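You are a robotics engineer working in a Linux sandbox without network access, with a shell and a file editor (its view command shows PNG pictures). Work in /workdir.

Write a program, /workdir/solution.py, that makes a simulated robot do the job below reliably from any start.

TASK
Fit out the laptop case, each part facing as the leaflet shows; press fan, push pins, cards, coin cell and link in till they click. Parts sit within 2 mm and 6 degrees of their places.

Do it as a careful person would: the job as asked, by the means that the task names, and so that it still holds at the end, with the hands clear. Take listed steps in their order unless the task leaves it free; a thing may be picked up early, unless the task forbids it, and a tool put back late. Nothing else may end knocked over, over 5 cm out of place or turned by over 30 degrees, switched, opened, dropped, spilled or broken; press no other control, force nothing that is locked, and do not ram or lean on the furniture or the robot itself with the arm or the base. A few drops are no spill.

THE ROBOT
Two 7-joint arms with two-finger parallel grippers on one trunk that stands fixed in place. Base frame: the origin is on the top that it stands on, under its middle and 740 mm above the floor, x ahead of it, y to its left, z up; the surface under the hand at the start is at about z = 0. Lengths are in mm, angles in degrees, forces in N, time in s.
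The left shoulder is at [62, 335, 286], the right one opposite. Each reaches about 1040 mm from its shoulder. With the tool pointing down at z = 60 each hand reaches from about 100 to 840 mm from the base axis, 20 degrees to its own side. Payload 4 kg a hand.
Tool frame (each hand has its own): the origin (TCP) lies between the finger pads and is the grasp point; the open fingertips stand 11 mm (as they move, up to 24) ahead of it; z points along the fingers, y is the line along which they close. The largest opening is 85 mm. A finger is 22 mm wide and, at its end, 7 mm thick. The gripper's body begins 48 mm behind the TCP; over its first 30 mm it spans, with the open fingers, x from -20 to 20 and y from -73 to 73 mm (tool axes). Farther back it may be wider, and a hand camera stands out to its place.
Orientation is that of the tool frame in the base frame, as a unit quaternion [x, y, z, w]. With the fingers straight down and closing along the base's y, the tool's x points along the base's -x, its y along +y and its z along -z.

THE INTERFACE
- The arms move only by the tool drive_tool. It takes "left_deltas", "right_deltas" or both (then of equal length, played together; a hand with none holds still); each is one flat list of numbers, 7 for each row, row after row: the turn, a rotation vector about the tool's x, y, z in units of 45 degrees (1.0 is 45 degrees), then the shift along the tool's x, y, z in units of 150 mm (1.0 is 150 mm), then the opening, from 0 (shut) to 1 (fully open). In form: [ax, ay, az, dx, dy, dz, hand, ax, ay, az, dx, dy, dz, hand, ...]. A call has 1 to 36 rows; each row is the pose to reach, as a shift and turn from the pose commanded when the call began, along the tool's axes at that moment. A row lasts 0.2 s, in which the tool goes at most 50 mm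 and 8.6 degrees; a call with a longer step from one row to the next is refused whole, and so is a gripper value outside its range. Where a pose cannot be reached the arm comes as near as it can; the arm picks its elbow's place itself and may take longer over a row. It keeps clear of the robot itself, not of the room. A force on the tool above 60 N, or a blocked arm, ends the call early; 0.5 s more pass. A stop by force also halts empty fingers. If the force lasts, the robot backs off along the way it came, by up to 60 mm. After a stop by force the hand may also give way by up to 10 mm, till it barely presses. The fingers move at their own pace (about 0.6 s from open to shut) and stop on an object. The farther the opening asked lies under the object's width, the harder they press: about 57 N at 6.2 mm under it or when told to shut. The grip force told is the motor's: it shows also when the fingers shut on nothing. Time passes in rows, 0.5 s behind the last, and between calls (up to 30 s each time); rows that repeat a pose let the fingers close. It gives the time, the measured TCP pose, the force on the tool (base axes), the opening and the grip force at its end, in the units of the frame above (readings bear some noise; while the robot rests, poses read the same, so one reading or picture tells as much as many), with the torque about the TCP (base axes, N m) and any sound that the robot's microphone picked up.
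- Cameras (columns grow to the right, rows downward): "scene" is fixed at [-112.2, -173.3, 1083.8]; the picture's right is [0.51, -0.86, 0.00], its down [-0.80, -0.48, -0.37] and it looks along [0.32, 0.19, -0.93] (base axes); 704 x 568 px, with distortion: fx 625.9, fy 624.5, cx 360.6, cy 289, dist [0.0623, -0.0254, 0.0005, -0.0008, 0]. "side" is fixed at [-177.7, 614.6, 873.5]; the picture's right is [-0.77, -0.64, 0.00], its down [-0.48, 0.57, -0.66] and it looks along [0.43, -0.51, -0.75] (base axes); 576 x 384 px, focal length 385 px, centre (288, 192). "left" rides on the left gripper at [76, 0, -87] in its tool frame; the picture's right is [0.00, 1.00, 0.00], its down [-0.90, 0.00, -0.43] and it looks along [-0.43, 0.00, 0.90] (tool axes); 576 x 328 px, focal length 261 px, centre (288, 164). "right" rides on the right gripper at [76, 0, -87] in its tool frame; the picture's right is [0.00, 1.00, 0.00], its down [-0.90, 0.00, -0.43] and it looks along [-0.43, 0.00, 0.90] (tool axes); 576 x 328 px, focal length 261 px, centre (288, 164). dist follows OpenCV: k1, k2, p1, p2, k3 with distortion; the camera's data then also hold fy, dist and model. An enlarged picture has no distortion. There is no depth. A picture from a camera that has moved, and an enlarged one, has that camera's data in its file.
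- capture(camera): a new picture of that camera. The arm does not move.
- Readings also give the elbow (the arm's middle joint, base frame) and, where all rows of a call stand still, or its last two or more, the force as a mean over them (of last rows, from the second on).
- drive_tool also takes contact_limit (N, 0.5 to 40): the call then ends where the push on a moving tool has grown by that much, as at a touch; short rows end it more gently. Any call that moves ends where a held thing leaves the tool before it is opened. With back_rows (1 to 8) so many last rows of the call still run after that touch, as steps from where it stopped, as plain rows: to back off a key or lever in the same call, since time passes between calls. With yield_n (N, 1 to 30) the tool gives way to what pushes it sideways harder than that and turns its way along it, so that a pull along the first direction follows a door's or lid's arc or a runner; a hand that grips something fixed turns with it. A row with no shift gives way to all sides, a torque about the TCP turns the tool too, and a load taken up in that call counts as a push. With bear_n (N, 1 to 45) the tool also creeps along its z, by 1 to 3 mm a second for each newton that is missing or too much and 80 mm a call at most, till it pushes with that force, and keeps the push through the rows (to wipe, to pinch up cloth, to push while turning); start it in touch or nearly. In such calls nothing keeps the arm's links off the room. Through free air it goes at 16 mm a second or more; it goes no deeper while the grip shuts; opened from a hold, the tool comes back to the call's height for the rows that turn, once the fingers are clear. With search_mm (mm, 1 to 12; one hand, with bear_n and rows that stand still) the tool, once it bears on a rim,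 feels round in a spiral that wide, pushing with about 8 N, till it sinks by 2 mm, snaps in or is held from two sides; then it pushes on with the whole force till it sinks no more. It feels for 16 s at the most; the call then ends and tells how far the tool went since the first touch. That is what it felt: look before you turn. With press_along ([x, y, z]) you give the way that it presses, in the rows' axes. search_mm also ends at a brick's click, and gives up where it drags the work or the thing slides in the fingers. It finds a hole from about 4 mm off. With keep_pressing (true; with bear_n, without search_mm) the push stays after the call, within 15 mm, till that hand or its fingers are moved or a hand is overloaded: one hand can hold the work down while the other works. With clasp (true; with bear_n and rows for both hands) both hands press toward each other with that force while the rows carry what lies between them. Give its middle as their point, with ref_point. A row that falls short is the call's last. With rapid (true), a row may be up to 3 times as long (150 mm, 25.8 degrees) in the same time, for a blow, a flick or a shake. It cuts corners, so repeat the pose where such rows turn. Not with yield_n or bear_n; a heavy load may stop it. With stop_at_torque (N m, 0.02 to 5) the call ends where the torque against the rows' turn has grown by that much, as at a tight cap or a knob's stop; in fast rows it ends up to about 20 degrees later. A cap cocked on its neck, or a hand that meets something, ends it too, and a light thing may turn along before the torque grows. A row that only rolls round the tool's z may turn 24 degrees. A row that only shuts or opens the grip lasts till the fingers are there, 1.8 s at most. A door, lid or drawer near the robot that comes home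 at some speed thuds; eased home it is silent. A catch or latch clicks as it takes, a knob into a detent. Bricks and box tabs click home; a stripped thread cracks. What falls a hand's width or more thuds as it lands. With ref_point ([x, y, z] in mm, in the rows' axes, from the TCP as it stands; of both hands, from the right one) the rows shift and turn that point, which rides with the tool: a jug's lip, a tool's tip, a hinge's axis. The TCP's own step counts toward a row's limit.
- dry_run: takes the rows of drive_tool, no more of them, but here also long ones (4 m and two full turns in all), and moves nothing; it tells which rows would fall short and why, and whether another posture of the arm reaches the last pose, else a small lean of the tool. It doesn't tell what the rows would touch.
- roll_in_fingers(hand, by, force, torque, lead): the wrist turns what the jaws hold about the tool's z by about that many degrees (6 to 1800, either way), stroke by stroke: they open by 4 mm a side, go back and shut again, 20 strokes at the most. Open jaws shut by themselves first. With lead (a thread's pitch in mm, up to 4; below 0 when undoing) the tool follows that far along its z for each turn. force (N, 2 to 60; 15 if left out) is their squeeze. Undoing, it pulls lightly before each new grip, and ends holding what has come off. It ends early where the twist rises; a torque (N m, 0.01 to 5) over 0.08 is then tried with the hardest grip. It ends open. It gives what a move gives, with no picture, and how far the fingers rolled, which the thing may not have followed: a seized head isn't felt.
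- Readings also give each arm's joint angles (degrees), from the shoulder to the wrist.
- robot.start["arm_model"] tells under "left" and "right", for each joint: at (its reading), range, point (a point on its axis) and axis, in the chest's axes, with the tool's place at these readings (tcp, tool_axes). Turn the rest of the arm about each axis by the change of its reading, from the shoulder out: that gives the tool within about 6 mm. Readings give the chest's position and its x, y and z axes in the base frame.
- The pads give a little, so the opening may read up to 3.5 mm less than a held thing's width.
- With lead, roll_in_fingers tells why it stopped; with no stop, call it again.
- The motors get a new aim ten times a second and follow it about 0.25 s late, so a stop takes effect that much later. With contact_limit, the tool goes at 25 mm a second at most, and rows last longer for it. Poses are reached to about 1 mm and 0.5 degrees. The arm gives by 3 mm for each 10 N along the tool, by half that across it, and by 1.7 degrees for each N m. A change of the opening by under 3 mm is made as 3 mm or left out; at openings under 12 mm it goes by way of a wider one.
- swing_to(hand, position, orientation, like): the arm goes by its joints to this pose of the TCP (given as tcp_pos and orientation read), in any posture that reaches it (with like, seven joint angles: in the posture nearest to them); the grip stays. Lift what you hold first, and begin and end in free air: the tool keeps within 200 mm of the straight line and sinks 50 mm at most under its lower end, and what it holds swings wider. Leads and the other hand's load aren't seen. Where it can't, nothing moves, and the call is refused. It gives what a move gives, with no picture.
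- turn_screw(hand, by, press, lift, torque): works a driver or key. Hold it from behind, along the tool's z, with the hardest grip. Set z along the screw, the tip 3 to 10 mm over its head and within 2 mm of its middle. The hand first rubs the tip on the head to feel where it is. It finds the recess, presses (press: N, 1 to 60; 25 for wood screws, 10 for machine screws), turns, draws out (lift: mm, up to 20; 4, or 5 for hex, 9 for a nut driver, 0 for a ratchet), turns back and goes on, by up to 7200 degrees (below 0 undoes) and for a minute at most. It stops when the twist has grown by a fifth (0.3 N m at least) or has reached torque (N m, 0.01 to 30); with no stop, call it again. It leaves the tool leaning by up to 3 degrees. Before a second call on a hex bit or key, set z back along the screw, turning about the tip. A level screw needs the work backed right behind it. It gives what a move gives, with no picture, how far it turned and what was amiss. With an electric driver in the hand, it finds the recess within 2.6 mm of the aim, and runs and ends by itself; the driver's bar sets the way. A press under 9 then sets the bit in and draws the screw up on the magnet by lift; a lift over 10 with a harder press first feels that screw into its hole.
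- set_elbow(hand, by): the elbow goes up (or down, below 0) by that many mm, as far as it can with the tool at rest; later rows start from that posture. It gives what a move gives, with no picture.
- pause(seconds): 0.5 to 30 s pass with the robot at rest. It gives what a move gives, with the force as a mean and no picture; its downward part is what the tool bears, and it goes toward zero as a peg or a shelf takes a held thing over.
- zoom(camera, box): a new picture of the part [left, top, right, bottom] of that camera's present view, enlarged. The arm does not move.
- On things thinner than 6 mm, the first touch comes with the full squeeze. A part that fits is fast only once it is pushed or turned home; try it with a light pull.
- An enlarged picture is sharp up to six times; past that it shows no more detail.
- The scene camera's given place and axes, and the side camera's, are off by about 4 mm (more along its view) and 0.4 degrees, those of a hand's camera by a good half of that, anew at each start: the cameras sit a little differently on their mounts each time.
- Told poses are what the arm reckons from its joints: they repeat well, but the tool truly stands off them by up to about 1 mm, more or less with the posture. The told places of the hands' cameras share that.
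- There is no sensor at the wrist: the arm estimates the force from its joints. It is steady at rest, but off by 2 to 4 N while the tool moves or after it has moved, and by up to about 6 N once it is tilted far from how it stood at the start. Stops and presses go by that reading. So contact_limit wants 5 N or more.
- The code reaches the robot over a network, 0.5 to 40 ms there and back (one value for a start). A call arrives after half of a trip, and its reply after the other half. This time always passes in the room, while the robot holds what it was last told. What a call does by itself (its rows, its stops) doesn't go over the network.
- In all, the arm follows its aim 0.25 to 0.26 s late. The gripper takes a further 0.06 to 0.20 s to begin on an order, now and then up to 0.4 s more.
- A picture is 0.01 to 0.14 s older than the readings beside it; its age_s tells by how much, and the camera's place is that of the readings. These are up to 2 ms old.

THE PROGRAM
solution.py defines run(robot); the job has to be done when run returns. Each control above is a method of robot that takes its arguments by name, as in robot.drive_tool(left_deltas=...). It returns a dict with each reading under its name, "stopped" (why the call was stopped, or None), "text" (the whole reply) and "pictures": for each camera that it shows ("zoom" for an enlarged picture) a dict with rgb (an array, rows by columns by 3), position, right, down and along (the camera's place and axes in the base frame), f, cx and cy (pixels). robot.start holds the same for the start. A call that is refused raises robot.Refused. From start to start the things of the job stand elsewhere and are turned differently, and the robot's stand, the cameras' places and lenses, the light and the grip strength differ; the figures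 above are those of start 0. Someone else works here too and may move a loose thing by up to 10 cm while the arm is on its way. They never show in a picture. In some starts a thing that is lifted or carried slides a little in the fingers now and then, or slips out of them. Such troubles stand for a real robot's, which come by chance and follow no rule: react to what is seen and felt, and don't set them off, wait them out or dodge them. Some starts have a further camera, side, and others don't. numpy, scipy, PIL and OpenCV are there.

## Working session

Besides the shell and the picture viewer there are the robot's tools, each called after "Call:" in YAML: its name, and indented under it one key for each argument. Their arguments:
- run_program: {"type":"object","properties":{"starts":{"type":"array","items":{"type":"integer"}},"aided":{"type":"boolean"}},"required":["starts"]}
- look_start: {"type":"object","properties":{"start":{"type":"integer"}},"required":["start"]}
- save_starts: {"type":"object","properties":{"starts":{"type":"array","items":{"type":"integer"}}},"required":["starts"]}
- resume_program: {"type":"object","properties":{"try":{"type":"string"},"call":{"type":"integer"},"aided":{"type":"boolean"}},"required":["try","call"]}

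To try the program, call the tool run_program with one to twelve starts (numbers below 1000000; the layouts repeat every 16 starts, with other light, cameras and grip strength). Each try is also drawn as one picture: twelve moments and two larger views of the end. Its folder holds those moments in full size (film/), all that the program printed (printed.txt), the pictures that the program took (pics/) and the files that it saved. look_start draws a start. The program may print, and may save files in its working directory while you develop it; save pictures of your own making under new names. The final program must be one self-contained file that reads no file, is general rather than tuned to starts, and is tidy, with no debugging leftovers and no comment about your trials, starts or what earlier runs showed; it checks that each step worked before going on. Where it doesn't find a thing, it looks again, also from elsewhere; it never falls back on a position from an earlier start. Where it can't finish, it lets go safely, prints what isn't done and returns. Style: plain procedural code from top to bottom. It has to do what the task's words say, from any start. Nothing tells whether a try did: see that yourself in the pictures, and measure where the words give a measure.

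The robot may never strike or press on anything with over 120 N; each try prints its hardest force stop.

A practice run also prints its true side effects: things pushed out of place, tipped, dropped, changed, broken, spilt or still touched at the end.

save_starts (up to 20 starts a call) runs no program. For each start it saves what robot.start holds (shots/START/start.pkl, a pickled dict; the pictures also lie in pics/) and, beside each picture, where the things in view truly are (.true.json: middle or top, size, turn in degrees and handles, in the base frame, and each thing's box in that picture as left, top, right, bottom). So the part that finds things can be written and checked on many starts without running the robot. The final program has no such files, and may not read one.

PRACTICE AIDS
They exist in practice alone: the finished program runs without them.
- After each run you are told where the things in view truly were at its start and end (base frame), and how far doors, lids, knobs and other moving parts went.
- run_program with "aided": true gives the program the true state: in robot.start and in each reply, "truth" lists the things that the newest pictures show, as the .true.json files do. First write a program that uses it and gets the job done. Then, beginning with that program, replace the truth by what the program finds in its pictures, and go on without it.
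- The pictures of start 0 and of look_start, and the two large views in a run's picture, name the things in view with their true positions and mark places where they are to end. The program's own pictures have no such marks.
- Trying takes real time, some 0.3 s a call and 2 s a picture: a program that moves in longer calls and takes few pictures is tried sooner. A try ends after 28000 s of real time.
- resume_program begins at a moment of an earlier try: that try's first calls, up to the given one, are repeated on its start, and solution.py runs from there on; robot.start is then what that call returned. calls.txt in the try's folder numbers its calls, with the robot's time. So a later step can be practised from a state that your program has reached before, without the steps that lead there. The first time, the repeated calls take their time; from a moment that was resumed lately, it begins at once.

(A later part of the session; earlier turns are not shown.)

```bash
cd /workdir; cat src/f_plan.py
```

```text
# ---------------------------------------------------------------- choosing a grip

# The leaflet's steps: the part, its seat in the case and whether it is pressed.
STEPS = [('speaker', (-134, -65, 11), False), ('speaker', (134, -65, 11), False),
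         ('hinge', (-122, 88.5, 11), False), ('hinge', (122, 88.5, 11), False),
         ('port', (125, 29, 12.7), False), ('touchpad', (0, -65, 11), False), ('fan', (-124.05, 19, 11), True),
         ('sink', (-58, 61, 17), False), ('pin', (-58, 84, 19), True), ('pin', (-58, 38, 19), True),
         ('memory', (18, 75, 15.3), True), ('memory', (18, 29, 15.3), True), ('coin', (-62, -5, 15.5), True),
         ('storage', (8, -11, 15.3), True), ('link', (96, 9, 16.5), True), ('radio', (118, 40.2, 16.4), True),
         ('battery', (0, -65, 14.3), False)]

# Where a part may be held on its way to the seat: what the hold costs, the closing line's angle from the part's y,
# the width, the place of the fingertips, how much higher they may stay, and how far the hold may slide along the part.
HOLDS = dict(speaker=[(0, 90, 21.9, (0, 0, 2), 4.2, 12)],
             hinge=[(0, 90, 39.7, (0, 5, 0), 1.1, 0), (0.8, 0, 18.7, (0, 4, 1), 2.5, 0)],
             port=[(0, 90, 44, (0, 0, -1), 1.7, 24)],
             touchpad=[(0, 0, 40, (0, 0, -1), 1.7, 24)],
             fan=[(0, 0, 52, (0, 0, 2), 4, 12), (0.8, 90, 52, (0, 0, 2), 4, 12)],
             sink=[(0, 0, 10, (-28, 0, 1.5), 2, 0), (0.8, 0, 15.8, (-55, 0, -3), 3, 0)],
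             memory=[(0, 0, 30, (0, 0, -1), 1.7, 20), (0.8, 90, 68, (0, 0, -1), 1.7, 6)],
             coin=[(0.8 * n, axis, 19.8, (0, 0, -1.6), 2.2, 4) for n, axis in enumerate((0, 90, 45, 135))],
             storage=[(0, 0, 22, (0, 0, -1), 1.7, 24), (0.8, 90, 80.1, (0, 0, -1), 1.7, 0)],
             link=[(0, 0, 13.9, (0, 0, -0.2), 2, 12), (0.8, 90, 44, (0, 0, -0.2), 2, 0)],
             radio=[(0, 90, 22.1, (0, 0, -0.9), 1.6, 6), (0.8, 0, 30, (0, 0, -0.9), 1.6, 6)],
             battery=[(0, 0, 53.6, (0, 0, 1), 2.5, 30)])
TILTS = (0, 8, -8, 15, -15, 22, -22, 30, -30, 36, -36, 43, -43)
OPEN_BY = 8.0
LET_GO = 3.0


def home(k):
    name, place, _ = STEPS[k]
    return shift(*place) @ ry(-90 * (name == 'pin'))


def corner_at(corner, yaw, tilt, width):
    """The tool's pose that puts the fingertips' lower corner at this point."""
    return shift(*corner) @ pointing(yaw, tilt) @ shift(np.copysign(11, tilt), 0, -tip_z(width))


def grips(name, T):
    """The usual ways to hold a part that lies at T. grip is the tool's pose in the part's frame;
    a grip that is not true serves only to lay the part down elsewhere."""
    found = pin_grips(T) if name == 'pin' else []
    for n, (cost, axis, width, place, spare, play) in enumerate(HOLDS.get(name, []) if lean(T) < 40 else []):
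        for slide, tilt, flip in product({play * share for share in (-1, -0.5, -0.25, 0, 0.25, 0.5, 1)}, TILTS, (0, 180)):
            a, depth = np.radians(abs(tilt) + 0.01), spare + 0.6
            back = np.copysign(min(22 * np.cos(a), depth / np.tan(a)) - depth * np.tan(a), tilt) / 2
            back *= 0.3 if name == 'coin' and tilt else 1
            G = shift(*place) @ rz(axis) @ shift(slide, 0, 0) @ rz(flip) @ corner_at((-back, 0, 0), 0, tilt, width)
            found.append(dict(cost=cost + abs(tilt) / 8 + abs(slide) / 5, grip=G, width=width, spare=spare, true=True, kind=(n, round(slide / 16))))
    return found


def ranked(ways):
    """The best ways first; a kind that has failed costs more."""
    return sorted((dict(way, cost=way['cost'] + 4 * S['missed'].count(way['kind'])) for way in ways), key=lambda way: way['cost'])


def closing_frames(name, T):
    """Frames at a part's middle, given in its own frame, along whose y the fingers may close: along one of
    its axes, or level and square to its edges. Each comes with a cost."""
    axes = apply(frame(T[:3, :3]), np.r_[np.eye(3), unit(np.array([(1, 1, 0), (1, -1, 0)]))[:2 * (name == 'coin')]])
    lines = [axis for axis in axes if abs(axis[2]) < 0.55] + [unit(np.cross(axis, (0, 0, 1))) for axis in axes if abs(axis[2]) < 0.9]
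    for n, y in enumerate(lines):
        x, skew = unit(np.cross(y, (0, 0, 1))), 90 - climb(np.abs(axes @ y).max())
        if skew < 35 and all(abs(y @ other) < 0.998 for other in lines[:n]):
            yield frame(T[:3, :3].T @ np.c_[x, y, np.cross(x, y)], middle_of(name)), skew / 5 + abs(climb(y[2])) / 6


def flanks(name, F):
    """A grid of x and z in a frame, and how far a part stands out there to either side along y."""
    P = apply(inv(F), SHAPES[name]['points'])
    z, x = np.mgrid[P[:, 2].max() + 1:P[:, 2].min() - 3:-0.4, P[:, 0].min() - 22:P[:, 0].max() + 22]
    enter, leave = crossings(SHAPES[name], *(apply(F, np.c_[x.ravel(), np.full(x.size, y), z.ravel()]) for y in (-150, 150)))
    return x, z, [np.float32(np.where(enter < leave, 300 * out - 150, -999).max(1).reshape(x.shape)) for out in (1 - enter, leave)]


def free_grips(name, T):
    """For a part that lies awkwardly: every grip whose width stays the same when the fingers are a little off.
    It costs the more, the smaller and the farther out the hold is, and the less the hand can turn the part upright with it."""
    up, aside = np.mgrid[30:-0.1:-0.4, -30:31]
    for F, cost in closing_frames(name, T) if name != 'pin' else []:
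        x, z, sides = flanks(name, F)
        for tilt in (0.01, 15, -15, 28, -28, 36, -36, 45, -45, 55, -55):
            at = apply(inv(corner_at((0, 0, 0), 0, tilt, 20)), np.dstack([aside, 0 * up, up]))
            pad = np.maximum.accumulate(((np.abs(at[..., 0]) < 11.1) & (at[..., 2] < tip_z(20) + 0.1))[::-1])[::-1]
            near, far = (cv2.dilate(side, np.uint8(pad), anchor=(30, len(pad) - 1)) for side in sides)
            area, moment = (cv2.filter2D(0.4 * weight * (sides[0] > -999), -1, np.float32(pad), anchor=(30, len(pad) - 1)) for weight in (1, x))
            change = np.maximum(*(cv2.morphologyEx(side, cv2.MORPH_GRADIENT, np.ones((3, 5))) for side in (near, far)))
            steady = (change < 0.5) & (near + far > 3.8) & (near + far < 78)
            for c, (yaw, sign) in product(range(2, x.shape[1], 5), ((0, 1), (180, -1))):
                for first, end in np.flatnonzero(np.diff(np.r_[0, steady[:, c], 0])).reshape(-1, 2):
                    r = min(end - 1, first + 9)
                    if r > first + 1:
                        width, lever = float(near[r, c] + far[r, c]), moment[r, c] / area[r, c]
                        G = F @ corner_at((x[r, c], (far[r, c] - near[r, c]) / 2, z[r, c]), yaw, sign * tilt, width)
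                        left = min((left for left, _ in put_poses(name, resting(name), G, width)), default=180) if lean(T) > 30 else 0
                        price = cost + abs(tilt) / 8 + abs(lever) / 6 + 12 / area[r, c] + 0.4 * (first + 9 - r) + toppling(left)
                        yield dict(cost=price + 2, grip=G, width=width, spare=0.4 * (r - first) - 0.4, true=False,
                                   kind=(round(width / 3), round(lever / 14), cost > 0.5 and abs((T @ F)[2, 1]) > 0.05))


def pin_grips(T):
    """A lying pin is taken nearly square to the fingers with its shaft standing out past their side, so that the hand
    can turn over and set it in; else by its head, its shaft or its ends, to be laid where there is room for that.
    One that stands on its shaft is taken from above, and one that stands on its head aslant, to be laid down."""
    def way(cost, G, width, spare, kind, true=False):
        return dict(cost=cost, grip=G, width=width, spare=spare, true=true, kind=kind)

    def over(tilt, z, width):
        return corner_at((-np.copysign(11 - abs(tilt) / 4, tilt), 0, z), 0, tilt, width)

    if T[2, 0] >= 0.6:
        return [way(0, ry(90) @ rz(yaw) @ over(0, 2, 11), 11, 2.8, yaw % 180 // 60, True) for yaw in range(0, 360, 30)]
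    if T[2, 0] <= -0.6:
        return [way(abs(abs(tilt) - 45) / 10 + 2 * (width < 11), ry(-90) @ rz(yaw) @ corner_at((-tilt / 45, 0, z), 0, tilt, width),
                    width, spare, (width, yaw % 180 // 60))
                for yaw, tilt, (width, z, spare) in product(range(0, 360, 30), (45, -45, 35, -35, 55, -55), ((11, -7.5, 2), (4.1, 0.6, 1.2)))]
    found = [way(0, corner_at((20.3, 0, -5.2), 0, -10, 11), 11, 1.2, 'square', True)]
    for tilt, flip, slide in product(TILTS, (0, 180), (0, 7, -7)):
        cost = 0.1 + abs(tilt) / 8 + abs(slide) / 8
        found.append(way(cost, shift(4 + slide, 0, 0) @ rz(flip) @ over(tilt, -5, 11), 11, 2.8, ('head', slide)))
        found.append(way(cost + 2, shift(1.1, slide, 0) @ rz(flip + 90) @ over(tilt, -3, 13.8), 13.8, 1.8, ('ends', slide)))
    for tilt, flip in product((0.01, 8), (0, 180)):
        G = shift(-1 - tilt / 8, 0, -2.4) @ rz(flip) @ corner_at((0, 0, 0), 0, tilt if flip else -tilt, 4.1)
        found.append(way(2.5 + tilt / 8, G, 4.1, 1.7, 'shaft'))
    return found


def seat_poses(k, G):
    """The poses in the case's frame at which a part held so is let in. A pin leans a little to keep the hand's body off the case."""
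    name, place, _ = STEPS[k]
    if name != 'pin':
        return [home(k)]
    slant = max(21 + climb(G[0, 2]), 0)
    return [shift(*place) @ rz(yaw) @ shift(0, 0, -4.5) @ ry(slant - 90) @ shift(4.5, 0, 0) for yaw in range(0, 360, 15)]


def finger_points(width, spread):
    """Points on the fingers' ends, in the tool's frame, while they open by so much from this width."""
    ends = [(x, 0) for x in np.linspace(-11.4, 11.4, 13)] + [(x, -z) for x in (-11.4, 11.4) for z in (2.5, 5, 9)]
    return np.array([(x, side * (w / 2 + y), tip_z(w) + z) for x, z in ends for side in (-1, 1)
                     for w, y in ((width, 0.3), (width, 2), (width, 4.2), (width, 6.6), (min(width + spread, 85), 7))])


def headroom(T, width, spread, things, most=9.0):
    """How far the tool has to stay above this pose for the fingers to keep off these things."""
    points = apply(T, finger_points(width, spread))
    near = [(shape, pose) for shape, pose in things if distances(shape, pose, points.mean(0)[None])[0] < width / 2 + 30]
    for rise in np.arange(0, most, 0.3):
        if all(distances(shape, pose, points + (0, 0, rise)).min() > 0.05 for shape, pose in near):
            return rise
    return np.inf


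def load_of(name, G):
    """The corners of a box around a held part, in the tool's frame."""
    points = SHAPES[name]['points']
    return apply(inv(G), list(product(*np.c_[points.min(0), points.max(0)])))


def workable(hand, T, width, load=NOTHING, room=0.0):
    """Whether the hand can work at this pose and come to it from above."""
    return reachable(hand, (T, raised(T, 45)), width, load, room)


def ground_under(thing, points):
    """How high the ground is under points beside a part. A part on its pad has the tray around it."""
    low = lowest(thing['name'], thing['T'])
    if low > 10 or within_case(thing['T']):
        return np.full(len(points), min(low, TRAY))
    levels, spots = [], points * (1, 1, 0) + (0, 0, 3)
    for view in thing['views']:
        covered = [hidden(shape, T, spots + (*offset, 0), view['T'][:3, 3]) for offset in circle(0, 0, 1.3, 4)
                   for shape, T in ((SHAPES[thing['name']], raised(thing['T'], 1)), view['blockers'][0])]
        levels.append(np.where(np.any(covered, axis=0), np.inf, floor_level(view, project(view, spots)[None])[0]))
    levels = np.min(levels + [np.full(len(points), np.inf)], axis=0)
    return np.where((levels > low + 3) & (levels < np.inf), levels, low)


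def pick_rise(thing, way, spread):
    """How far a grip has to be raised to keep the fingers off all else. What the part rests on may be touched,
    so the case counts as lying no higher than the part's lowest point allows."""
    name, T = thing['name'], thing['T']
    points = apply(T @ way['grip'], finger_points(way['width'], spread))
    rise = max((ground_under(thing, points) - points[:, 2]).max(), 0)
    others = [(SHAPES[other['name']], other['T']) for other in S['things']
              if other['score'] > 0.55 and norm(other['T'][:2, 3] - T[:2, 3]) > 9]
    sunk = max(distances(SHAPES['case'], S['case'], apply(T, SHAPES[name]['points'])).min(), -1.5)
    others += [(shape, raised(S['case'] @ U, min(sunk, 0))) for shape, U in in_case()]
    return rise + headroom(raised(T @ way['grip'], rise), way['width'], spread, others, way['spare'] - rise)


def stretch(hand, T):
    """A small cost for working near either end of the arm's reach."""
    return ((norm(apply(T, (0, 0, -310)) - shoulder(hand)) - 480) / 250) ** 4


def looked_from(thing, hand, pose):
    """Whether the last close look at a part was taken by this hand, from above about this pose."""
    if not thing['looks'] or thing['looks'][-1][0] != hand:
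        return False
    d = gap(thing['looks'][-1][1], pose)
    return norm(d[:3]) < 32 and norm(d[3:]) < 25


def lifts(thing, way):
    """The hands that can take a part with this grip, each with the grip as it then is. Where there is little room,
    the fingers open less. A grip that needs one more look costs the more, the more looks there have been."""
    pose = thing['T'] @ way['grip']
    costs = {hand: way['cost'] + stretch(hand, pose) + min(len(thing['looks']), 3) * (not looked_from(thing, hand, pose))
             for hand in SIDE if workable(hand, pose, way['width'] + OPEN_BY)}
    for spread in (OPEN_BY, LET_GO + 0.5) if costs else ():
        rise = pick_rise(thing, way, spread)
        if rise < np.inf:
            return [dict(way, hand=hand, rise=rise, spread=spread, grip=inv(thing['T']) @ raised(pose, rise),
                         cost=cost + rise + (OPEN_BY - spread) / 2) for hand, cost in costs.items()]
    return []


def way_in(k, hand, G, width, source):
    """The best pose at the seat for a part held so, for a hand that comes from a pose: (cost, pose in the case's frame)."""
    found, before = [(np.inf, None)], posture(hand, source) if source is not None else None
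    for seat in seat_poses(k, G):
        T = S['case'] @ seat @ G
        if workable(hand, T, width, load_of(STEPS[k][0], G)):
            far = 0 if before is None else sweep(before, posture(hand, T)) / 200
            cramped = 1 - workable(hand, T, width, room=15)
            rise = headroom(seat @ G, width, LET_GO, in_case(), 6)
            found.append((rise / 2 + max(rise - 3, 0) + stretch(hand, T) + far + cramped, seat))
    return min(found, key=lambda way: way[0])


def direct_plan(k, thing):
    """The best way for one hand to take a part to its seat, or None."""
    best = dict(cost=12)
    for way in ranked(grips(thing['name'], thing['T'])):
        if way['cost'] >= best['cost'] - 0.6:
            break
        for lift in lifts(thing, way) if way['true'] else []:
            extra, seat = way_in(k, lift['hand'], lift['grip'], lift['width'], thing['T'] @ lift['grip'])
            if lift['cost'] + extra < best['cost']:
                best = dict(lift, cost=lift['cost'] + extra, seat=seat)
    return best if 'seat' in best else None


def detour(spots, source):
    """What the way from a point to the case costs by way of these spots. Behind the robot's stand there is little room."""
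    return norm(spots - S['case'][:3, 3], axis=1) + 0.6 * norm(spots - source, axis=1) + 5 * np.maximum(60 - spots[:, 0], 0)


def free_spots(radius, source):
    """Places on the bare mat with this much room around them, those on the shortest way from a point to the case first."""
    x, y = np.meshgrid(np.arange(*S['bench'][:, 0], 4), np.arange(*S['bench'][:, 1], 4))
    P = np.stack([x, y, 0 * x], -1)
    bare = cv2.medianBlur(np.uint8(np.any([floor_level(view, project(view, P)) == 0 for view in S['views']], axis=0)), 5)
    for thing in S['things']:
        bare[norm(P[..., :2] - thing['T'][:2, 3], axis=-1) < norm(SHAPES[thing['name']]['points'], axis=1).max()] = 0
    room = cv2.distanceTransform(np.pad(bare, 1), cv2.DIST_L2, 5)[1:-1, 1:-1] * 4
    spots = P[::6, ::6][room[::6, ::6] > radius]
    return spots[np.argsort(detour(spots, source))]


def resting(name):
    """How a part lies on the mat the right way up."""
    stance = stances(name)[0][0]
    return stance @ ry(4.5) @ shift(0, 0, -1.2) if name == 'sink' else stance


def put_poses(name, rest, G, width):
    """The tool's poses that lay a part held so on the mat, the truest first, each with the lean that the part is left with.
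    Where the hand cannot turn far enough, the part is stood on an edge, so that it falls into its rest.
    A pin that was taken standing is let go with its shaft still a little raised."""
    if name == 'pin':
        rest = rest @ ry(np.clip(climb(G[0, 2]) - 20, 0, 20)) @ rx(np.degrees(np.arctan2(-G[1, 2], -G[2, 2])))
    T, points = rest @ G, apply(inv(G), SHAPES[name]['points'])
    x, y, z = T[2, :3]
    roll, tilt = 30 * np.sign(y) * (abs(y) > 0.65), heading((-z, x)) * (abs(y) < 0.9)
    fingers = finger_points(width, OPEN_BY + 2)
    for most in sorted({min(abs(tilt), limit) for limit in range(36, 90, 6)}, reverse=True):
        up = T[:3, :3] @ apply(ry(-np.copysign(most, tilt)) @ rx(roll), (0, 0, -1))
        U = frame(turn(unit(np.cross(up, (0, 0, 1))), 90 - climb(up[2]))) @ T
        foot = points[apply(U, points)[:, 2].argmin()]
        U = shift(*apply(T, foot) - apply(U, foot)) @ U
        U = raised(U, 0.3 - apply(U, np.r_[fingers, points])[:, 2].min())
        if bottom(hand_balls(U)[:len(HAND_BALLS)]) > 14:
            yield 90 - climb(up[2]), U


def toppling(left):
    """What it costs to let a part go with this much lean; from about 80 degrees on it may fall the wrong way."""
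    return left / 20 + np.clip(left - 55, 0, 25) / 2 + 8 * (left > 80)


def staging_plan(k, ways_up, source):
    """A way to lay a part, held in one of these ways, on the mat where it can be taken anew for its seat, or None."""
    name = STEPS[k][0]
    stance, radius = resting(name), norm(SHAPES[name]['points'], axis=1).max()
    onward = ((way, hand) for way in sorted(grips(name, stance), key=lambda way: way['cost']) for hand in SIDE if way['true'])
    onward = list(islice(((way, hand) for way, hand in onward if way_in(k, hand, way['grip'], way['width'], None)[0] < np.inf), 32))
    for room, spot in product((30, 0), free_spots(radius + 30, source) if ways_up else []):
        found = []
        for yaw in range(0, 360, 45):
            rest = shift(*spot) @ rz(yaw) @ stance
            later = next((way['cost'] + stretch(hand, rest @ way['grip']) for way, hand in onward if stretch(hand, rest @ way['grip']) < 0.4
                          and workable(hand, rest @ way['grip'], way['width'] + OPEN_BY, room=room)), None)
            for lift in ways_up if later is not None else []:
                for left, T in islice(put_poses(name, rest, lift['grip'], lift['width']), 1 + (room == 0)):
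                    if workable(lift['hand'], T, lift['width'], load_of(name, lift['grip']), room):
                        found.append(dict(lift, cost=10 + lift['cost'] + later + stretch(lift['hand'], T) + toppling(left), rest=rest, left=left))
        if found:
            return min(found, key=lambda plan: plan['cost'])
    return None


def plan_for(k, thing):
    """How to take a part: straight to its seat if one grip serves, else to the mat. None if no grip does.
    The more grips have failed, the sooner it goes by way of the mat."""
    name, T, direct = thing['name'], thing['T'], direct_plan(k, thing)
    if direct and direct['cost'] < 12 - 3 * sum(kind != 'press' for kind in S['missed']):
        return direct
    ways_up = (lift for way in ranked([*grips(name, T), *free_grips(name, T)]) for lift in lifts(thing, way))
    ways_up = sorted(islice(ways_up, 16), key=lambda lift: lift['cost'])
    return staging_plan(k, [lift for lift in ways_up if lift['cost'] < ways_up[0]['cost'] + 6], T[:3, 3]) or direct


def tidied(name, T):
    """Of the poses that look the same, the one nearest to the case's turn; a pin's is the one with its y level."""
    if name == 'pin':
        y = unit(np.cross((0, 0, 1), T[:3, 0])) if abs(T[2, 0]) < 0.999 else T[:3, 1]
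        return frame(np.c_[T[:3, 0], y, np.cross(T[:3, 0], y)], T[:3, 3])
    period = ALIKE_AFTER.get(name, 360)
    return T @ rz(-period * round(heading((inv(S['case']) @ T)[:, 0]) / period))
```

```bash
cd /workdir; cat src/g_look.py
```

```text
# ---------------------------------------------------------------- looking about

def vantage(point, height, jitter=0.0, thrift=0.0):
    """A hand and a pose from which its camera sees a point from above, clear of the fingers.
    The nearer hand is taken; a parked one counts as farther by thrift."""
    hands = sorted(SIDE, key=lambda hand: norm(point[:2] - shoulder(hand)[:2]) + thrift * S['idle'][hand])
    asides = np.vstack([(0, 0)] + [circle(0, 0, height * r, 8) for r in (0.14, 0.28, 0.44)]) + S['random'].normal(0, jitter, 2)
    for aside in asides:
        eye = np.array([*(point[:2] + aside), height])
        z = unit(point - eye)
        for hand in hands:
            for yaw in (0, 180, 90, -90):
                x = unit(np.cross(z, apply(rz(yaw), (1, 0, 0))))
                T = frame(np.c_[x, np.cross(z, x), z], eye) @ rx(-13) @ inv(CAMERA)
                if reachable(hand, [T], 85, room=15):
                    return hand, T
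    raise Failed('there is nowhere to look from')


def overview(hand, T):
    travel(hand, T)
    if opening(hand) < 80:
        set_fingers(hand, 85)
    return dict(zoom(hand, (288, 100), 165), pose=T)


def calibrate(hand):
    """Finds how the camera truly sits on the hand, from how it sees its own fingers."""
    S['fix'][hand], errors, tips = np.eye(4), [], shift(0, 0, 12)
    starts = [shift(0.8 * u, y, 0.6 * u) for u in np.arange(-8, 9, 2) for y in np.arange(-8, 9, 2)]
    for width in (50, 42, 34, 26, 38, 46, 30, 20):
        set_fingers(hand, width)
        pads = model(finger_solids(opening(hand))[:4])
        pads['edges'] = pads['edges'][pads['edges'][:, [2, 5]].max(1) > tip_z(opening(hand)) - 30]
        view = dict(look(hand, apply(tool(hand), pads['points']), 8), blockers=[])
        fits = [fit(pads, view['tool'] @ start, [view], (3, 3, 4, 0.3, 0.3, 0.4), 1.5, view['tool']) for start in starts]
        T, shares = max(fits, key=lambda result: result[1][0])
        if shares[0] > 0.68:
            errors.append(gap(view['tool'] @ tips, T @ tips))
            starts = [inv(view['tool']) @ T]
        if len(errors) == 5:
            break
    if not errors:
        raise Failed(f'the {hand} camera does not show its fingers')
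    S['fix'][hand] = inv(CAMERA) @ tips @ inv(nudge(np.median(errors, axis=0))) @ inv(tips) @ CAMERA
    set_fingers(hand, 85)


def survey(jitter=0.0):
    """Takes pictures of the whole bench from above."""
    low, high = S['bench']
    places = [vantage(np.array([*(low + (high - low) * (u, v)), 0]), 500, jitter) for v in (0.81, 0.5, 0.19) for u in (0.2, 0.5, 0.8)]
    return [overview(hand, T) for hand, T in sorted(places, key=lambda place: place[0])]


def set_up():
    """Parks both arms, checks the cameras and finds the case, the bench around it and the leaflet."""
    for hand in SIDE:
        move(hand, raised(aim(hand), max(400 - tool(hand)[2, 3], 0)))
    for hand in sorted(SIDE, key=lambda hand: -SIDE[hand] * tool(hand)[1, 3]):
        swing(hand, parking(hand), posture(hand, parking(hand)))
    set_bench(S['bench'])
    for y in (150, -150):
        hand, T = vantage(np.array([290.0, y, 0]), 600)
        travel(hand, T)
        calibrate(hand)
        S['views'].append(zoom(hand, (288, 164), 288))
        pixels = S['views'][-1]['rgb'][:200].reshape(-1, 3)
        S['white'][hand] = np.median(pixels[pixels.min(1) > np.percentile(pixels.min(1), 88)], axis=0)
    share, S['case'] = find_case(S['views'])
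    if share < 0.6:
        S['views'] = survey()
        share, S['case'] = find_case(S['views'])
    if share < 0.6:
        raise Failed('the case was not found')
    set_bench(S['case'][:2, 3] + np.array([(-390, -650), (410, 650)]))
    S['leaflet'] = find_leaflet(S['views'])[1]
    S['views'] = survey()
    S['leaflet'] = find_leaflet(S['views'])[1]
    for name in sorted({step[0] for step in STEPS}, key=lambda name: -size_of(name)):
        seek(name, S['views'], False)


def missing(name):
    return sum(step[0] == name and k not in S['placed'] for k, step in enumerate(STEPS))


def over_case(points):
    return (np.abs(apply(inv(S['case']), points)[..., :2]) < (174, 120)).all(-1)


def within_case(T):
    return over_case(T[:3, 3])


def unclaimed(name, T, case_too):
    """Whether a pose is on the bench and clear of the parts that are known already, and of the case unless that is searched too."""
    if (np.abs(T[:2, 3] - S['bench'].mean(0)) > np.ptp(S['bench'], axis=0) / 2 - 10).any() or (within_case(T) and not case_too):
        return False
    if any(STEPS[k][0] == name and norm((S['case'] @ U)[:2, 3] - T[:2, 3]) < 8 for k, U in S['placed'].items()):
        return False
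    return all(distances(SHAPES[thing['name']], thing['T'], np.array([[*T[:2, 3], thing['T'][2, 3] + 1]]))[0] > 3
               for thing in S['things'] if thing['name'] == name or (thing['score'] > 0.6 and not case_too))


def seek(name, views, lost):
    """Notes the likeliest places of the parts of this name that are still unknown, and a few more where the part is
    small or was lost. A lost one may lie aslant, or in the case."""
    wanted = missing(name) - sum(thing['name'] == name and thing['score'] > 0.6 for thing in S['things'])
    found = sightings(name, views, lambda T: unclaimed(name, T, lost), lost)
    for score, T, view in found[:max(wanted + 3 * (lost or size_of(name) < 25), 0)]:
        score *= 0.7 ** sum(other == name and norm(T[:2, 3] - place) < 10 for other, place in S['doubted'])
        if score > (0.25 if lost else 0.4):
            note(name, T, score, [view], lost)


def note(name, T, score, views=(), fallen=True):
    """Notes where a part lies, the pictures that show it there, and whether it may have fallen."""
    eye = views[-1]['T'] if views else raised(T, 200)
    S['things'].append(dict(name=name, T=tidied(name, T), score=score, views=views, eye=eye, looks=[], fallen=fallen))


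def forget(thing):
    S['things'] = [other for other in S['things'] if other is not thing]


def all_known(name):
    """Whether as many parts of this name are known for sure as are still to be fitted."""
    return sum(thing['name'] == name and thing['score'] > 0.8 for thing in S['things']) >= missing(name)


def search(name, point):
    """Looks for a lost part wherever something has changed since the earlier pictures, beginning near a point.
    Only the newest picture of the case tells what has changed in it."""
    def remoteness(old):
        return norm(ground(old, (288, 164), 0)[:2] - point[:2]) - 1000 * (old is S['before'] and over_case(point))

    def likely():
        return sum(thing['name'] == name and thing['score'] > 0.5 for thing in S['things'])

    S['things'] = [thing for thing in S['things'] if thing['name'] != name or thing['score'] > 0.6]
    known = likely()
    for old in sorted(S['views'] + [S['before']], key=remoteness):
        view = overview(old['hand'], old['pose'])
        view['changed'] = changes(old, view) * np.float32((old is S['before']) | ~over_case(ground(view, PIXELS, 12)))
        seek(name, [view], True)
        if likely() > known:
            return


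def two_views(hand, pose, points, width):
    """Two close pictures of these points from well apart, with the tool turned as in this pose."""
    def serves(T):
        camera = dict(T=T @ CAMERA, f=261.4, c=np.array([288, 164]))
        apart = unit(camera['T'][:3, 3] - middle) @ unit((last @ CAMERA)[:3, 3] - middle) < np.cos(np.radians(13))
        return (apart and (np.abs(project(camera, middle) - (288, 130)) < (200, 105)).all()
                and not hidden(model(finger_solids(wide)), T, middle[None], camera['T'][:3, 3])[0] and reachable(hand, (T, last), wide)
                and room_for(hand, arm_balls(hand, posture(hand, T), 85)) > 6)

    last, middle, wide = raised(pose, 45), points.mean(0), min(width + 36, 85)
    asides = [(-65, 0, 75), (-30, 55, 75), (-30, -55, 75), (-45, 0, 95), (0, 55, 60), (0, -55, 60), (45, 0, 60), (-35, 0, 45),
               (0, 40, 45), (0, -40, 45), (70, 0, 100), (0, 0, 130)]
    firsts = (shift(*apply(rz(heading(pose[:, 1]) + 90), aside)) @ pose for aside in asides)
    first = next(filter(serves, firsts), None)
    if first is None:
        S['barred'].append((hand, pose))
        raise Failed('there is no second view')
    travel(hand, first)
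    set_fingers(hand, wide)
    views = [look(hand, points, 22)]
    if move(hand, last):
        raise Failed('stopped while looking')
    return views + [look(hand, points, 22)]


def best_fit(name, starts, views, enough):
    """The likeliest of a part's fits from these starts, which end at the first that is likely enough: (likeness, pose).
    A loose part lies on top, so only the fingers may hide its edges."""
    best, views = (0.0, np.eye(4)), [dict(view, blockers=view['blockers'][:1]) for view in views]
    for start in starts:
        T, shares = fit(SHAPES[name], start, views, looseness(name, (4, 4, 4), 6), 1.8)
        best = max(best, (likeness(name, T, views, shares), T), key=lambda result: result[0])
        if best[0] > enough:
            break
    return best


def contest(name, score, T, views):
    """Where a fit is not beyond doubt, tries the part slid along its sides, since its pattern may repeat,
    and turned about its middle, until nothing is likelier: (likeness, pose)."""
    middle, half = middle_of(name), np.ptp(SHAPES[name]['points'], axis=0) / 2
    angles = () if name in ALIKE_AFTER else (90, 180, 270) if name == 'fan' else (180,)
    turns = [shift(*middle + (*aside, 0)) @ rz(angle) @ shift(*-middle) for angle in angles for aside in [(0, 0), *circle(0, 0, 3, 4)]]
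    slides = [shift(*np.eye(3)[axis] * way * by) for axis in (0, 1) for by in np.arange(4, min(half[axis], 37), 4) for way in (-1, 1)]
    for moves, enough, lead in ((slides, 0.9, 0.08), (turns, 0.8, 0.01)):
        if score < enough and name != 'pin':
            rival = best_fit(name, [T @ one for one in moves], views, enough)
            if rival[0] > score + lead:
                return contest(name, *rival, views)
    return score, T


def locate_pin(T, views):
    """Fits a pin that lies near T to two close pictures, to each by itself, since they may differ by a millimetre: (likeness, pose)."""
    found = []
    for start in [T] + pose_matches('pin', T[:3, 3], views):
        fits = [fit(SHAPES['pin'], start, [view], looseness('pin', (1, 1, 1), 6), 1.2) for view in views]
        found.append((np.mean([likeness('pin', U, [view], shares) for (U, shares), view in zip(fits, views)]), fits[-1][0]))
    score, T = max(found, key=lambda result: result[0])
    return score, fit(SHAPES['pin'], T, views, looseness('pin', (2, 2, 2), 4), 1.2)[0]


def locate(thing, views):
    """Fits a part to two close pictures, trying it level first and, if it has fallen, at last turned every way: (likeness, pose)."""
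    def starts(slant):
        for (guess, view), way in product(guesses, range(0, 360 if slant else 1, 45 if slant > 10 else 90)):
            axis = apply(rz(heading(guess[:, 0]) + way), (1, 0, 0))
            aslant = frame(turn(axis, slant) @ guess[:3, :3], guess[:3, 3])
            yield from [aslant] + [slid(aslant, view, z - lowest(name, aslant)) for z in (0, TRAY, PAD, 19)]

    name, T = thing['name'], thing['T']
    if name == 'pin':
        return locate_pin(T, views)
    outline = apply(T, SHAPES[name]['points'])[:, :2]
    found = matches(name, views[1], (outline.min(0) - 20, outline.max(0) + 20), 12, np.clip(size_of(name) / 45, 0.45, 2.5), 1)
    guesses, best = [(T, dict(T=thing['eye']))] + [(U, views[1]) for _, U in found], (0.0, T)
    for slant in (0, 7, 15, 24, 35):
        best = max(best, contest(name, *best_fit(name, starts(slant), views, 0.8), views), key=lambda result: result[0])
        if best[0] > 0.68 or best[0] < 0.15:
            break
    if thing['fallen'] and best[0] < 0.68:
        rival = contest(name, *best_fit(name, pose_matches(name, apply(T, middle_of(name)), views), views, 0.8), views)
        best = max(best, rival, key=lambda result: result[0])
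    return best


def possible(name, T, score):
    """Whether a loose part can lie so: it is not sunk into the case or another part, and is not itself a fitted part.
    Bits of other things pass for a pin or for a part's back, so one that lies over any of them has to be beyond doubt."""
    if name == 'pin' or tumbled(name, T):
        sure, sink_in = (0.75, 2.2) if name == 'pin' else (0.58, 0)
        core = apply(T, [middle_of(name)]) - (0, 0, sink_in if score > sure else 25)
        others = [(SHAPES[thing['name']], thing['T']) for thing in S['things'] if thing['name'] != name and thing['score'] > 0.6]
        return not any(hidden(shape, pose, core, core[0] + (0, 0, 60))[0] for shape, pose in scenery() + others)
    T = inv(S['case']) @ T
    points = apply(T, np.r_[SHAPES[name]['points'], [body['points'].mean(0) for body in SHAPES[name]['solids']]])
    if ((np.abs(points[:, :2]) < (156, 103)).all(1) & (points[:, 2] < FLOOR - 3.5)).any():
        return False
    return not any(distances(SHAPES[STEPS[k][0]], U, points).min() < -3
                   or (STEPS[k][0] == name and overlap(name, T, name, U) > 0.3 and T[2, 3] < U[2, 3] + 2.5) for k, U in S['placed'].items())


def fit_neighbours(thing):
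    """Fits the parts that lie next to a part to its close pictures too, since the fingers have to pass between them."""
    shape, T = dict(SHAPES[thing['name']]), thing['T']
    views = [dict(view, blockers=view['blockers'][:1] + [(shape, T)]) for view in thing['views']]
    for other in [other for other in S['things'] if other is not thing and other['score'] > 0.55]:
        name, U = other['name'], other['T']
        if distances(shape, T, apply(U, edge_points(SHAPES[name], np.array([0, 0, 3000.0]), 2)[0])).min() < 16:
            levels = [slid(U, dict(T=other['eye']), z - lowest(name, U)) for z in (0, TRAY, PAD)]
            starts = [shift(*aside, 0) @ one @ rz(yaw) for one in levels for aside in [(0, 0), *circle(0, 0, 5, 6)] for yaw in (0, 9, -9)]
            fits = [fit(SHAPES[name], start, views, looseness(name, (4, 4, 4), 3), 1.8) for start in [U] + starts]
            U, shares = max(fits, key=lambda result: result[1].sum())
            other['T'] = U if shares.min() > 0.6 else other['T']


def examine(thing, hand, pose, width):
    """Looks closely at a part, from above the pose at which it is to be taken. If one that was plain to see is gone, looks around."""
    name = thing['name']
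    views = two_views(hand, pose, apply(thing['T'], SHAPES[name]['points']), width)
    score, T = locate(thing, views)
    if score < 0.5 or not possible(name, T, score):
        forget(thing)
        S['doubted'].append((name, thing['T'][:2, 3]))
        if thing['score'] > 0.7 and not all_known(name):
            search(name, thing['T'][:3, 3])
        return
    T = tidied(name, fit(SHAPES[name], T, views, looseness(name, (3, 3, 3), 6), 0.6)[0])
    if name == 'pin' and T[2, 0] < -0.94:
        T = fit(SHAPES[name], shift(*T[:3, 3]) @ ry(90), views, (3, 3, 3, 0.01, 0.01, 0.01), 1.2)[0]
    elif np.sin(np.radians(lean(T))) * size_of(name) < 3 and T[2, 2] > 0:
        T = shift(*T[:3, 3]) @ rz(heading(T[:, 0]))
    over = lowest(name, T) - max(z for z in (-np.inf, 0, TRAY, PAD) if z < lowest(name, T))
    if 0.6 < over < 3 and not within_case(T):
        T = slid(T, views[1], 0.6 - over)
    thing.update(T=T, score=1 + score, views=views, eye=views[1]['T'], looks=thing['looks'] + [(hand, pose)])
    S['things'] = [other for other in S['things'] if other is thing or overlap(name, T, other['name'], other['T']) < 0.1
                   or other['score'] > (thing['score'] if other['name'] == name else 0.55 if thing['fallen'] else 0.75)]
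    fit_neighbours(thing)
```

```bash
cd /workdir; cat src/h_job.py src/i_run.py
```

```text
# ---------------------------------------------------------------- handling the parts

PROUD = 1.3
SQUEEZE = dict(port=4.2, pin=6.0)


def offsets(k, T):
    """How far a part at this pose in the case's frame is from its seat: sideways, upward and in its lean."""
    name, points = STEPS[k][0], SHAPES[STEPS[k][0]]['points']
    moves = apply(T, points) - apply(home(k), points)
    sideways = norm(moves.mean(0)[:2]) if name in ('pin', 'coin') else norm(moves[:, :2], axis=1).max()
    return sideways, moves[:, 2].mean(), lean(T @ inv(home(k)))


def in_seat(k, T):
    """Whether a part at this pose in the case's frame needs no more than a push."""
    sideways, high, slant = offsets(k, T)
    return high < 4 and (sideways < 2.5 and slant < 18 if STEPS[k][0] == 'pin' else sideways < 1.8 and slant < 10)


def above(point):
    """A hand and a pose from which two close pictures of a point can be taken."""
    for tilt, yaw, hand in product(TILTS, range(0, 360, 45), SIDE):
        pose = shift(*point) @ pointing(yaw, tilt) @ shift(0, 0, -24)
        if workable(hand, pose, 50):
            return hand, pose
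    return None


def choose(k):
    """Finds a part for this step and looks at it until there is a plan that has been seen from close by.
    What lies in the case is taken first. There is no plan for a part that lies in its seat already,
    unless pressing it has just failed."""
    name = STEPS[k][0]
    for _ in range(12):
        things = [thing for thing in S['things'] if thing['name'] == name and thing['score'] > 0.8 * all_known(name)]
        things.sort(key=lambda thing: -thing['score'] - (thing['score'] > 0.4) * within_case(thing['T']))
        if not things:
            views = survey(40)
            for lost in (False, True):
                seek(name, views, lost)
            continue
        thing, plan = things[0], plan_for(k, things[0])
        if thing['looks'] and in_seat(k, inv(S['case']) @ thing['T']) and not (plan and S['missed'][-1:] == ['press']):
            return thing, None
        if plan:
            hand, pose = plan['hand'], thing['T'] @ plan['grip']
            if looked_from(thing, hand, pose) and reachable(hand, (aim(hand), pose), plan['width']):
                return thing, plan
            examine(thing, hand, pose, plan['width'])
        elif len(thing['looks']) < 2 and above(thing['T'][:3, 3]):
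            examine(thing, *above(thing['T'][:3, 3]), 40)
        else:
            forget(thing)
            S['doubted'].append((name, thing['T'][:2, 3]))
    raise Failed(f'no {name} was found within reach')


def lower(hand, T):
    """Goes down to a pose unless something is touched first. Tells by how much it fell short."""
    before = force(hand)[2]
    for limit in (7, 8.5, 10):
        if not move(hand, T, step=2.5, contact_limit=limit) or force(hand)[2] - before > 3 or tool(hand)[2, 3] < T[2, 3] + 0.5:
            break
    return tool(hand)[2, 3] - T[2, 3]


def pick(thing, plan):
    """Takes a part up and notes how it is held. Where the fingers have little room, they go down till they touch;
    a grip that has failed before is taken deeper."""
    name, hand, width, pose = thing['name'], plan['hand'], plan['width'], thing['T'] @ plan['grip']
    thing['looks'] = []
    S['missed'].append(plan['kind'])
    if move(hand, raised(pose, 13), width + plan['spread'], step=15):
        raise Failed('stopped above the part')
    deeper = max(min(plan['rise'], 0.9), 0.9 * (plan['spare'] < 1.2)) + 1.5 * (S['missed'].count(plan['kind']) > 1)
    if lower(hand, raised(pose, -deeper)) - deeper > max(plan['spare'] - plan['rise'], 1.2):
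        raise Failed('the fingers met something')
    set_fingers(hand, width - SQUEEZE.get(name, 2.5 if plan['true'] else 4.5))
    if not holding(hand) or abs(opening(hand) - width) > (2 if plan['true'] else 4):
        set_fingers(hand, width + plan['spread'])
        raise Failed('the grip did not take')
    G = plan['grip'].copy()
    G[:3, 3] += G[:3, :3] @ (gap(pose, tool(hand))[:3] * (1, 0, 1))
    forget(thing)
    S['load'] = dict(plan, name=name, grip=G, width=opening(hand), cost=0, source=thing['T'])
    if move(hand, raised(aim(hand), 16), step=6) or not holding(hand):
        raise Failed('the part was not lifted')
    S['missed'].pop()


def in_hand(name, G, view):
    """The tool's pose in the held part's frame, as the picture shows it."""
    across = np.abs(G[:3, 1]) > 0.7
    spread = (*np.where(across, 0.3, (1.0, 1.0, 0.5)), *np.where(across, 2.5, (0.7, 0.7, 8 if name == 'coin' else 0.7)))
    view, best = dict(view, blockers=view['blockers'][:1]), (0.0, None)
    for n, (a, x) in enumerate(product((0, 9, -9), (0, 3, -3, 6, -6, 10, -10))):
        start = view['tool'] @ shift(x, 0, 20) @ ry(a) @ shift(0, 0, -20) @ inv(G)
        T, shares = fit(SHAPES[name], start, [view], spread, 1.5)
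        best = max(best, (shares[0] - 0.1 * (n > 0), T), key=lambda result: result[0])
        if best[0] > 0.72:
            break
    if best[0] < 0.35:
        raise Failed('the part does not show in the hand')
    return inv(best[1]) @ view['tool']


def case_in(views):
    """Where the case stands as these pictures have it, sought ever wider. A clear answer also corrects its known place."""
    share, T = 0.0, S['case']
    for asides in ([(0, 0), *circle(0, 0, 1.25, 4)], circle(0, 0, 3, 8), circle(0, 0, 4.5, 12)):
        fits = [fit(SHAPES['case'], S['case'] @ shift(*aside, 0), views, (2, 2, 0.8, 0.1, 0.1, 0.3), 1.8, S['case']) for aside in asides]
        share, T = max([(share, T)] + [(shares.mean(), U) for U, shares in fits], key=lambda result: result[0])
        if share > 0.68:
            S['case'] = shift(*(T - S['case'])[:2, 3] / 2, 0) @ S['case']
            break
    return T


def let_go(spread, back=0.0):
    """Opens the fingers by so much, draws them back along themselves if asked, and lifts the hand."""
    hand, width = S['load']['hand'], S['load']['width']
    S['load'] = None
    set_fingers(hand, width + spread)
    if back:
        move(hand, aim(hand) @ shift(0, 0, -back), step=4)
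    move(hand, raised(aim(hand), 14), step=5)


def hovering(T):
    """The pose over a seat from which the held part is lined up; a pin stays higher, so that its hole shows."""
    return raised(T, 16 if S['load']['name'] == 'pin' else 11)


def line_up(k, seat):
    """Brings the held part over its seat by the picture. Gives the tool's pose at the seat."""
    name, hand = S['load']['name'], S['load']['hand']
    shape = SHAPES[name]
    for _ in range(4):
        if not holding(hand):
            raise Failed('the part slipped out')
        view = look(hand, np.r_[apply(tool(hand) @ inv(S['load']['grip']), shape['points']), apply(S['case'] @ seat, shape['points'])], 28)
        G = S['load']['grip'] = in_hand(name, S['load']['grip'], view)
        view['blockers'].append((shape, view['tool'] @ inv(G)))
        case = case_in([view])
        if name == 'pin':
            case = shift(*to_hole(apply(case, STEPS[k][1]), view)) @ case
        goal = case @ seat @ G
        d = gap(tool(hand), hovering(goal))
        if not reachable(hand, (aim(hand), goal), S['load']['width']):
            raise Failed('the part cannot be lined up')
        if move(hand, hovering(goal), step=8):
            raise Failed('stopped above the seat')
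        if norm(d[:3]) < 3 and norm(d[3:]) < 1.5:
            break
    return goal


def ease_in(hand, T):
    """Goes down in small steps and feels at rest after each, since the arm feels little while a level tool moves.
    Tells by how much it fell short."""
    move(hand, raised(T, 6), step=3)
    before = force(hand)[2]
    for height in (4.4, 3.2, 2.1, 1, 0):
        if move(hand, raised(T, height)) or force(hand)[2] - before > 5:
            break
    return tool(hand)[2, 3] - T[2, 3]


def set_in(k, seat):
    """Carries the held part to its seat, lines it up and lets it in. Where a pin misses its hole, it is tried all round."""
    load, pressed, is_pin = S['load'], STEPS[k][2], STEPS[k][0] == 'pin'
    hand = load['hand']
    travel(hand, hovering(S['case'] @ seat @ load['grip']), load_of(load['name'], load['grip']))
    for attempt, aside in enumerate([(0, 0), *circle(0, 0, 1.2, 6)] if is_pin else [(0, 0)] * 3):
        goal = shift(*aside, 0) @ line_up(k, seat)
        rise = max(headroom(seat @ load['grip'], load['width'] - 1, 0, in_case()), PROUD * pressed)
        if rise > 6:
            raise Failed('the part has slid too far in the fingers')
        if is_pin:
            deep_enough = ease_in(hand, raised(goal, PROUD + 0.2)) < 2.7
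        else:
            deep_enough = lower(hand, raised(goal, rise + 0.2)) < 1.8 + 0.5 * attempt
        if deep_enough:
            return let_go(LET_GO)
        move(hand, hovering(goal), step=8)
    raise Failed('the part did not go into its seat')


def lay_down(plan):
    """Lays the held part on the mat. Grips that failed where it lay before are then as good as any."""
    name, hand, G, width = (S['load'][key] for key in ('name', 'hand', 'grip', 'width'))
    left, T = min(put_poses(name, plan['rest'], G, width), key=lambda way: abs(way[0] - plan['left']), default=(0, None))
    if T is None:
        raise Failed('the part cannot be laid down')
    travel(hand, raised(T, 22), load_of(name, G))
    if not holding(hand):
        raise Failed('the part slipped out')
    lower(hand, T)
    let_go(OPEN_BY + 2, 12 * (left > 20))
    note(name, plan['rest'], 1)
    S['missed'] = [kind for kind in S['missed'] if kind == 'press']


def press_pose(k, T):
    """A hand, and its pose in the case's frame, to press a part that lies at T in that frame: with the shut
    fingertips on its top, or for a pin with its head between them, so that they close the way it leans."""
    name, place, _ = STEPS[k]
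    top, found = apply(home(k), SHAPES[name]['points'])[:, 2].max(), []
    width, depth, first = (11, 3.8, heading(T[:, 0]) + 90) if name == 'pin' else (0, 0, 0)
    for hand, turned, tilt in product(SIDE, range(0, 360, 30 if name == 'pin' else 45), (0,) if name == 'pin' else (0, 12, -12, 24, -24)):
        local = corner_at((place[0] - 11 * (tilt == 0), place[1], top - depth), 0, tilt, width)
        local = shift(*place) @ rz(first + turned) @ shift(*-np.array(place)) @ local
        pose = S['case'] @ local
        if workable(hand, pose, width) and headroom(local, width, OPEN_BY * (name == 'pin'), in_case()) < 0.5:
            askew = 4 * np.sin(np.radians(turned * (1 if name == 'pin' else 2))) ** 2
            found.append((stretch(hand, pose) + S['idle'][hand] + norm(gap(tool(hand), pose)[3:]) / 300 + askew + abs(tilt), hand, local))
    if not found:
        raise Failed('no hand reaches the part to press it')
    return min(found, key=lambda way: way[0])[1:]


def check(k, hand, pose):
    """Looks at a seat. Gives the case's pose, and the part's pose in its frame or None if the part is not there."""
    name, seat = STEPS[k][0], S['case'] @ home(k)
    shape = SHAPES[name]
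    views = two_views(hand, pose, apply(seat, shape['points']), 30)
    for view in views:
        view['blockers'].append((shape, seat))
    case = case_in(views)
    fits = [fit(shape, shift(*start) @ case @ home(k), views, looseness(name, (2, 2, 2), 5), 1.5)
            for start in [(0, 0, 0.6), (0, 0, 3), *level(circle(0, 0, 1.2, 4), 1.8)]]
    T, shares = max(fits, key=lambda result: result[1].sum())
    score, T = contest(name, likeness(name, T, views, shares), T, views)
    return case, inv(case) @ T if score > 0.45 else None


def push(hand, most):
    """Pushes down, harder step by step and easing off what pushes sideways, until there is a click."""
    start, eased = tool(hand)[:3, 3], aim(hand)
    for _ in range(14):
        load, slide = force(hand) - S['unloaded'], tool(hand)[:3, 3] - start
        if S['clicked'] or norm(load) > most - 2 or norm(slide[:2]) > 2.5 or slide[2] < -5:
            break
        step = np.r_[0.1 * load[:2] - 0.5 * slide[:2], -0.3 * np.clip(most - norm(load), 4, 8)]
        if drive(hand, [shift(*step * part) @ aim(hand) for part in (0.5, 1, 1, 1)]):
            return
    move(hand, eased, step=4)


def press(name, hand, T, most):
    """Presses a part home. A pin is held by its head meanwhile, which sets it upright."""
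    width = (11 + OPEN_BY) * (name == 'pin')
    move(hand, raised(T, 12), width)
    set_fingers(hand, width)
    S['unloaded'] = force(hand)
    lower(hand, raised(T, PROUD * (name == 'pin')))
    if name == 'pin':
        set_fingers(hand, 5)
    if name != 'pin' or holding(hand):
        push(hand, most)
    if name == 'pin':
        set_fingers(hand, width)
    move(hand, raised(T, 14), step=5)


def settle(k, T):
    """Makes sure that a part let in about at T is home, pressing it if it is to click. If it is not, it counts as loose
    again. One that sits flush but gives no click is taken out and set in anew once."""
    name, _, pressed = STEPS[k]
    hand, local = press_pose(k, T)
    for attempt in range(4):
        case, T = check(k, hand, S['case'] @ local)
        if T is None or not in_seat(k, T):
            break
        sideways, high, slant = offsets(k, T)
        if sideways < 1.5 and high < 1.5 and slant < 4 and (not pressed or (attempt == 3 and 'press' in S['missed'])):
            return
        if attempt == 3:
            S['missed'].append('press')
        elif not (pressed and S['clicked']):
            press(name, hand, case @ local, 54 if pressed else 8)
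        if pressed and S['clicked']:
            return
    if not (pressed and S['clicked']):
        note(name, S['case'] @ (home(k) if T is None else T), 1)
        raise Failed('the part is not home')


def put_away(k):
    """Lifts the hands, and lays on the mat what is still held."""
    for hand in SIDE:
        if tool(hand)[2, 3] < 52:
            move(hand, raised(aim(hand), 16), step=8)
    if S['load'] and holding(S['load']['hand']):
        plan = staging_plan(k, [S['load']], tool(S['load']['hand'])[:3, 3])
        if plan is None:
            raise Failed('there is nowhere to lay the part down')
        lay_down(plan)


def recover(k):
    """Clears up after a try that went wrong: frees the hands and looks for a part that was lost."""
    put_away(k)
    load, S['load'] = S['load'], None
    if load:
        point = (tool(load['hand']) @ inv(load['grip']))[:3, 3]
        if norm(point[:2] - load['source'][:2, 3]) < 15:
            note(load['name'], load['source'], 2)
        else:
            search(load['name'], point)


def fit_part(k):
    """Does one of the leaflet's steps, by way of the mat if no one grip serves from where the part lies."""
    for _ in range(4):
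        thing, plan = choose(k)
        if plan is None:
            forget(thing)
            return settle(k, inv(S['case']) @ thing['T'])
        pick(thing, plan)
        if 'seat' in plan:
            set_in(k, plan['seat'])
            return settle(k, plan['seat'])
        lay_down(plan)
    raise Failed('no grip serves')


# ---------------------------------------------------------------- the job

def tried(action, times):
    """Does something, over again if it fails. Tells whether it worked."""
    for _ in range(times):
        try:
            action()
            return True
        except Failed as failure:
            print('trying again:', failure)
    return False


def do_step(k, seated=False):
    """Fits one part, mending what goes wrong on the way; a part that is in already is first looked at."""
    def attempt():
        nonlocal seated
        if seated:
            seated = False
            return settle(k, home(k))
        recover(k)
        fit_part(k)

    def picture_case():
        S['before'] = overview(*vantage(S['case'][:3, 3], 370, thrift=1000))

    S['placed'].pop(k, None)
    S.update(clicked=k in S['latched'], barred=[], missed=[], doubted=[])
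    if not (tried(picture_case, 3) and tried(attempt, 10)):
        return False
    S['placed'][k] = home(k)
    if S['clicked']:
        S['latched'].add(k)
    return True


def astray():
    """The steps whose parts do not show in their seats in pictures of the whole case. The battery hides the touchpad."""
    doubtful = [k for k, step in enumerate(STEPS) if step[0] != 'touchpad']
    for x in (-80, 80):
        view = overview(*vantage(apply(S['case'], (x, 0, 15)), 290))
        case = case_in([view])
        for k in list(doubtful):
            name = STEPS[k][0]
            T, shares = fit(SHAPES[name], case @ home(k), [view], looseness(name, (2, 2, 0.3), 0.5), 1.5)
            score, T = contest(name, likeness(name, T, [view], shares), T, [view])
            if score > 0.48 and offsets(k, inv(case) @ T)[0] < 1.8:
                doubtful.remove(k)
    return doubtful


def fit_out():
    """Goes through the leaflet and then looks the whole work over. Gives the steps that are not done."""
    if not tried(set_up, 3):
        return list(range(len(STEPS)))
    for k in range(len(STEPS)):
        if not do_step(k):
            tried(lambda: put_away(k), 3)
            return list(range(k, len(STEPS)))
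    doubtful = []
    tried(lambda: doubtful.extend(astray()), 3)
    return [k for k in doubtful if not do_step(k, seated=True)]


def run(robot):
    wake(robot)
    undone = fit_out()
    for hand in SIDE:
        tried(lambda: S['idle'][hand] or park(hand), 2)
    silent = [k for k, (_, _, pressed) in enumerate(STEPS) if pressed and k not in S['latched'] and k not in undone]
    for k in undone:
        print(f'not done: part {k + 1}, the {STEPS[k][0]}')
    for k in silent:
        print(f'not sure: part {k + 1}, the {STEPS[k][0]}, shows in its place, but no click was heard')
    if not undone and not silent:
        print('all parts are in')
```

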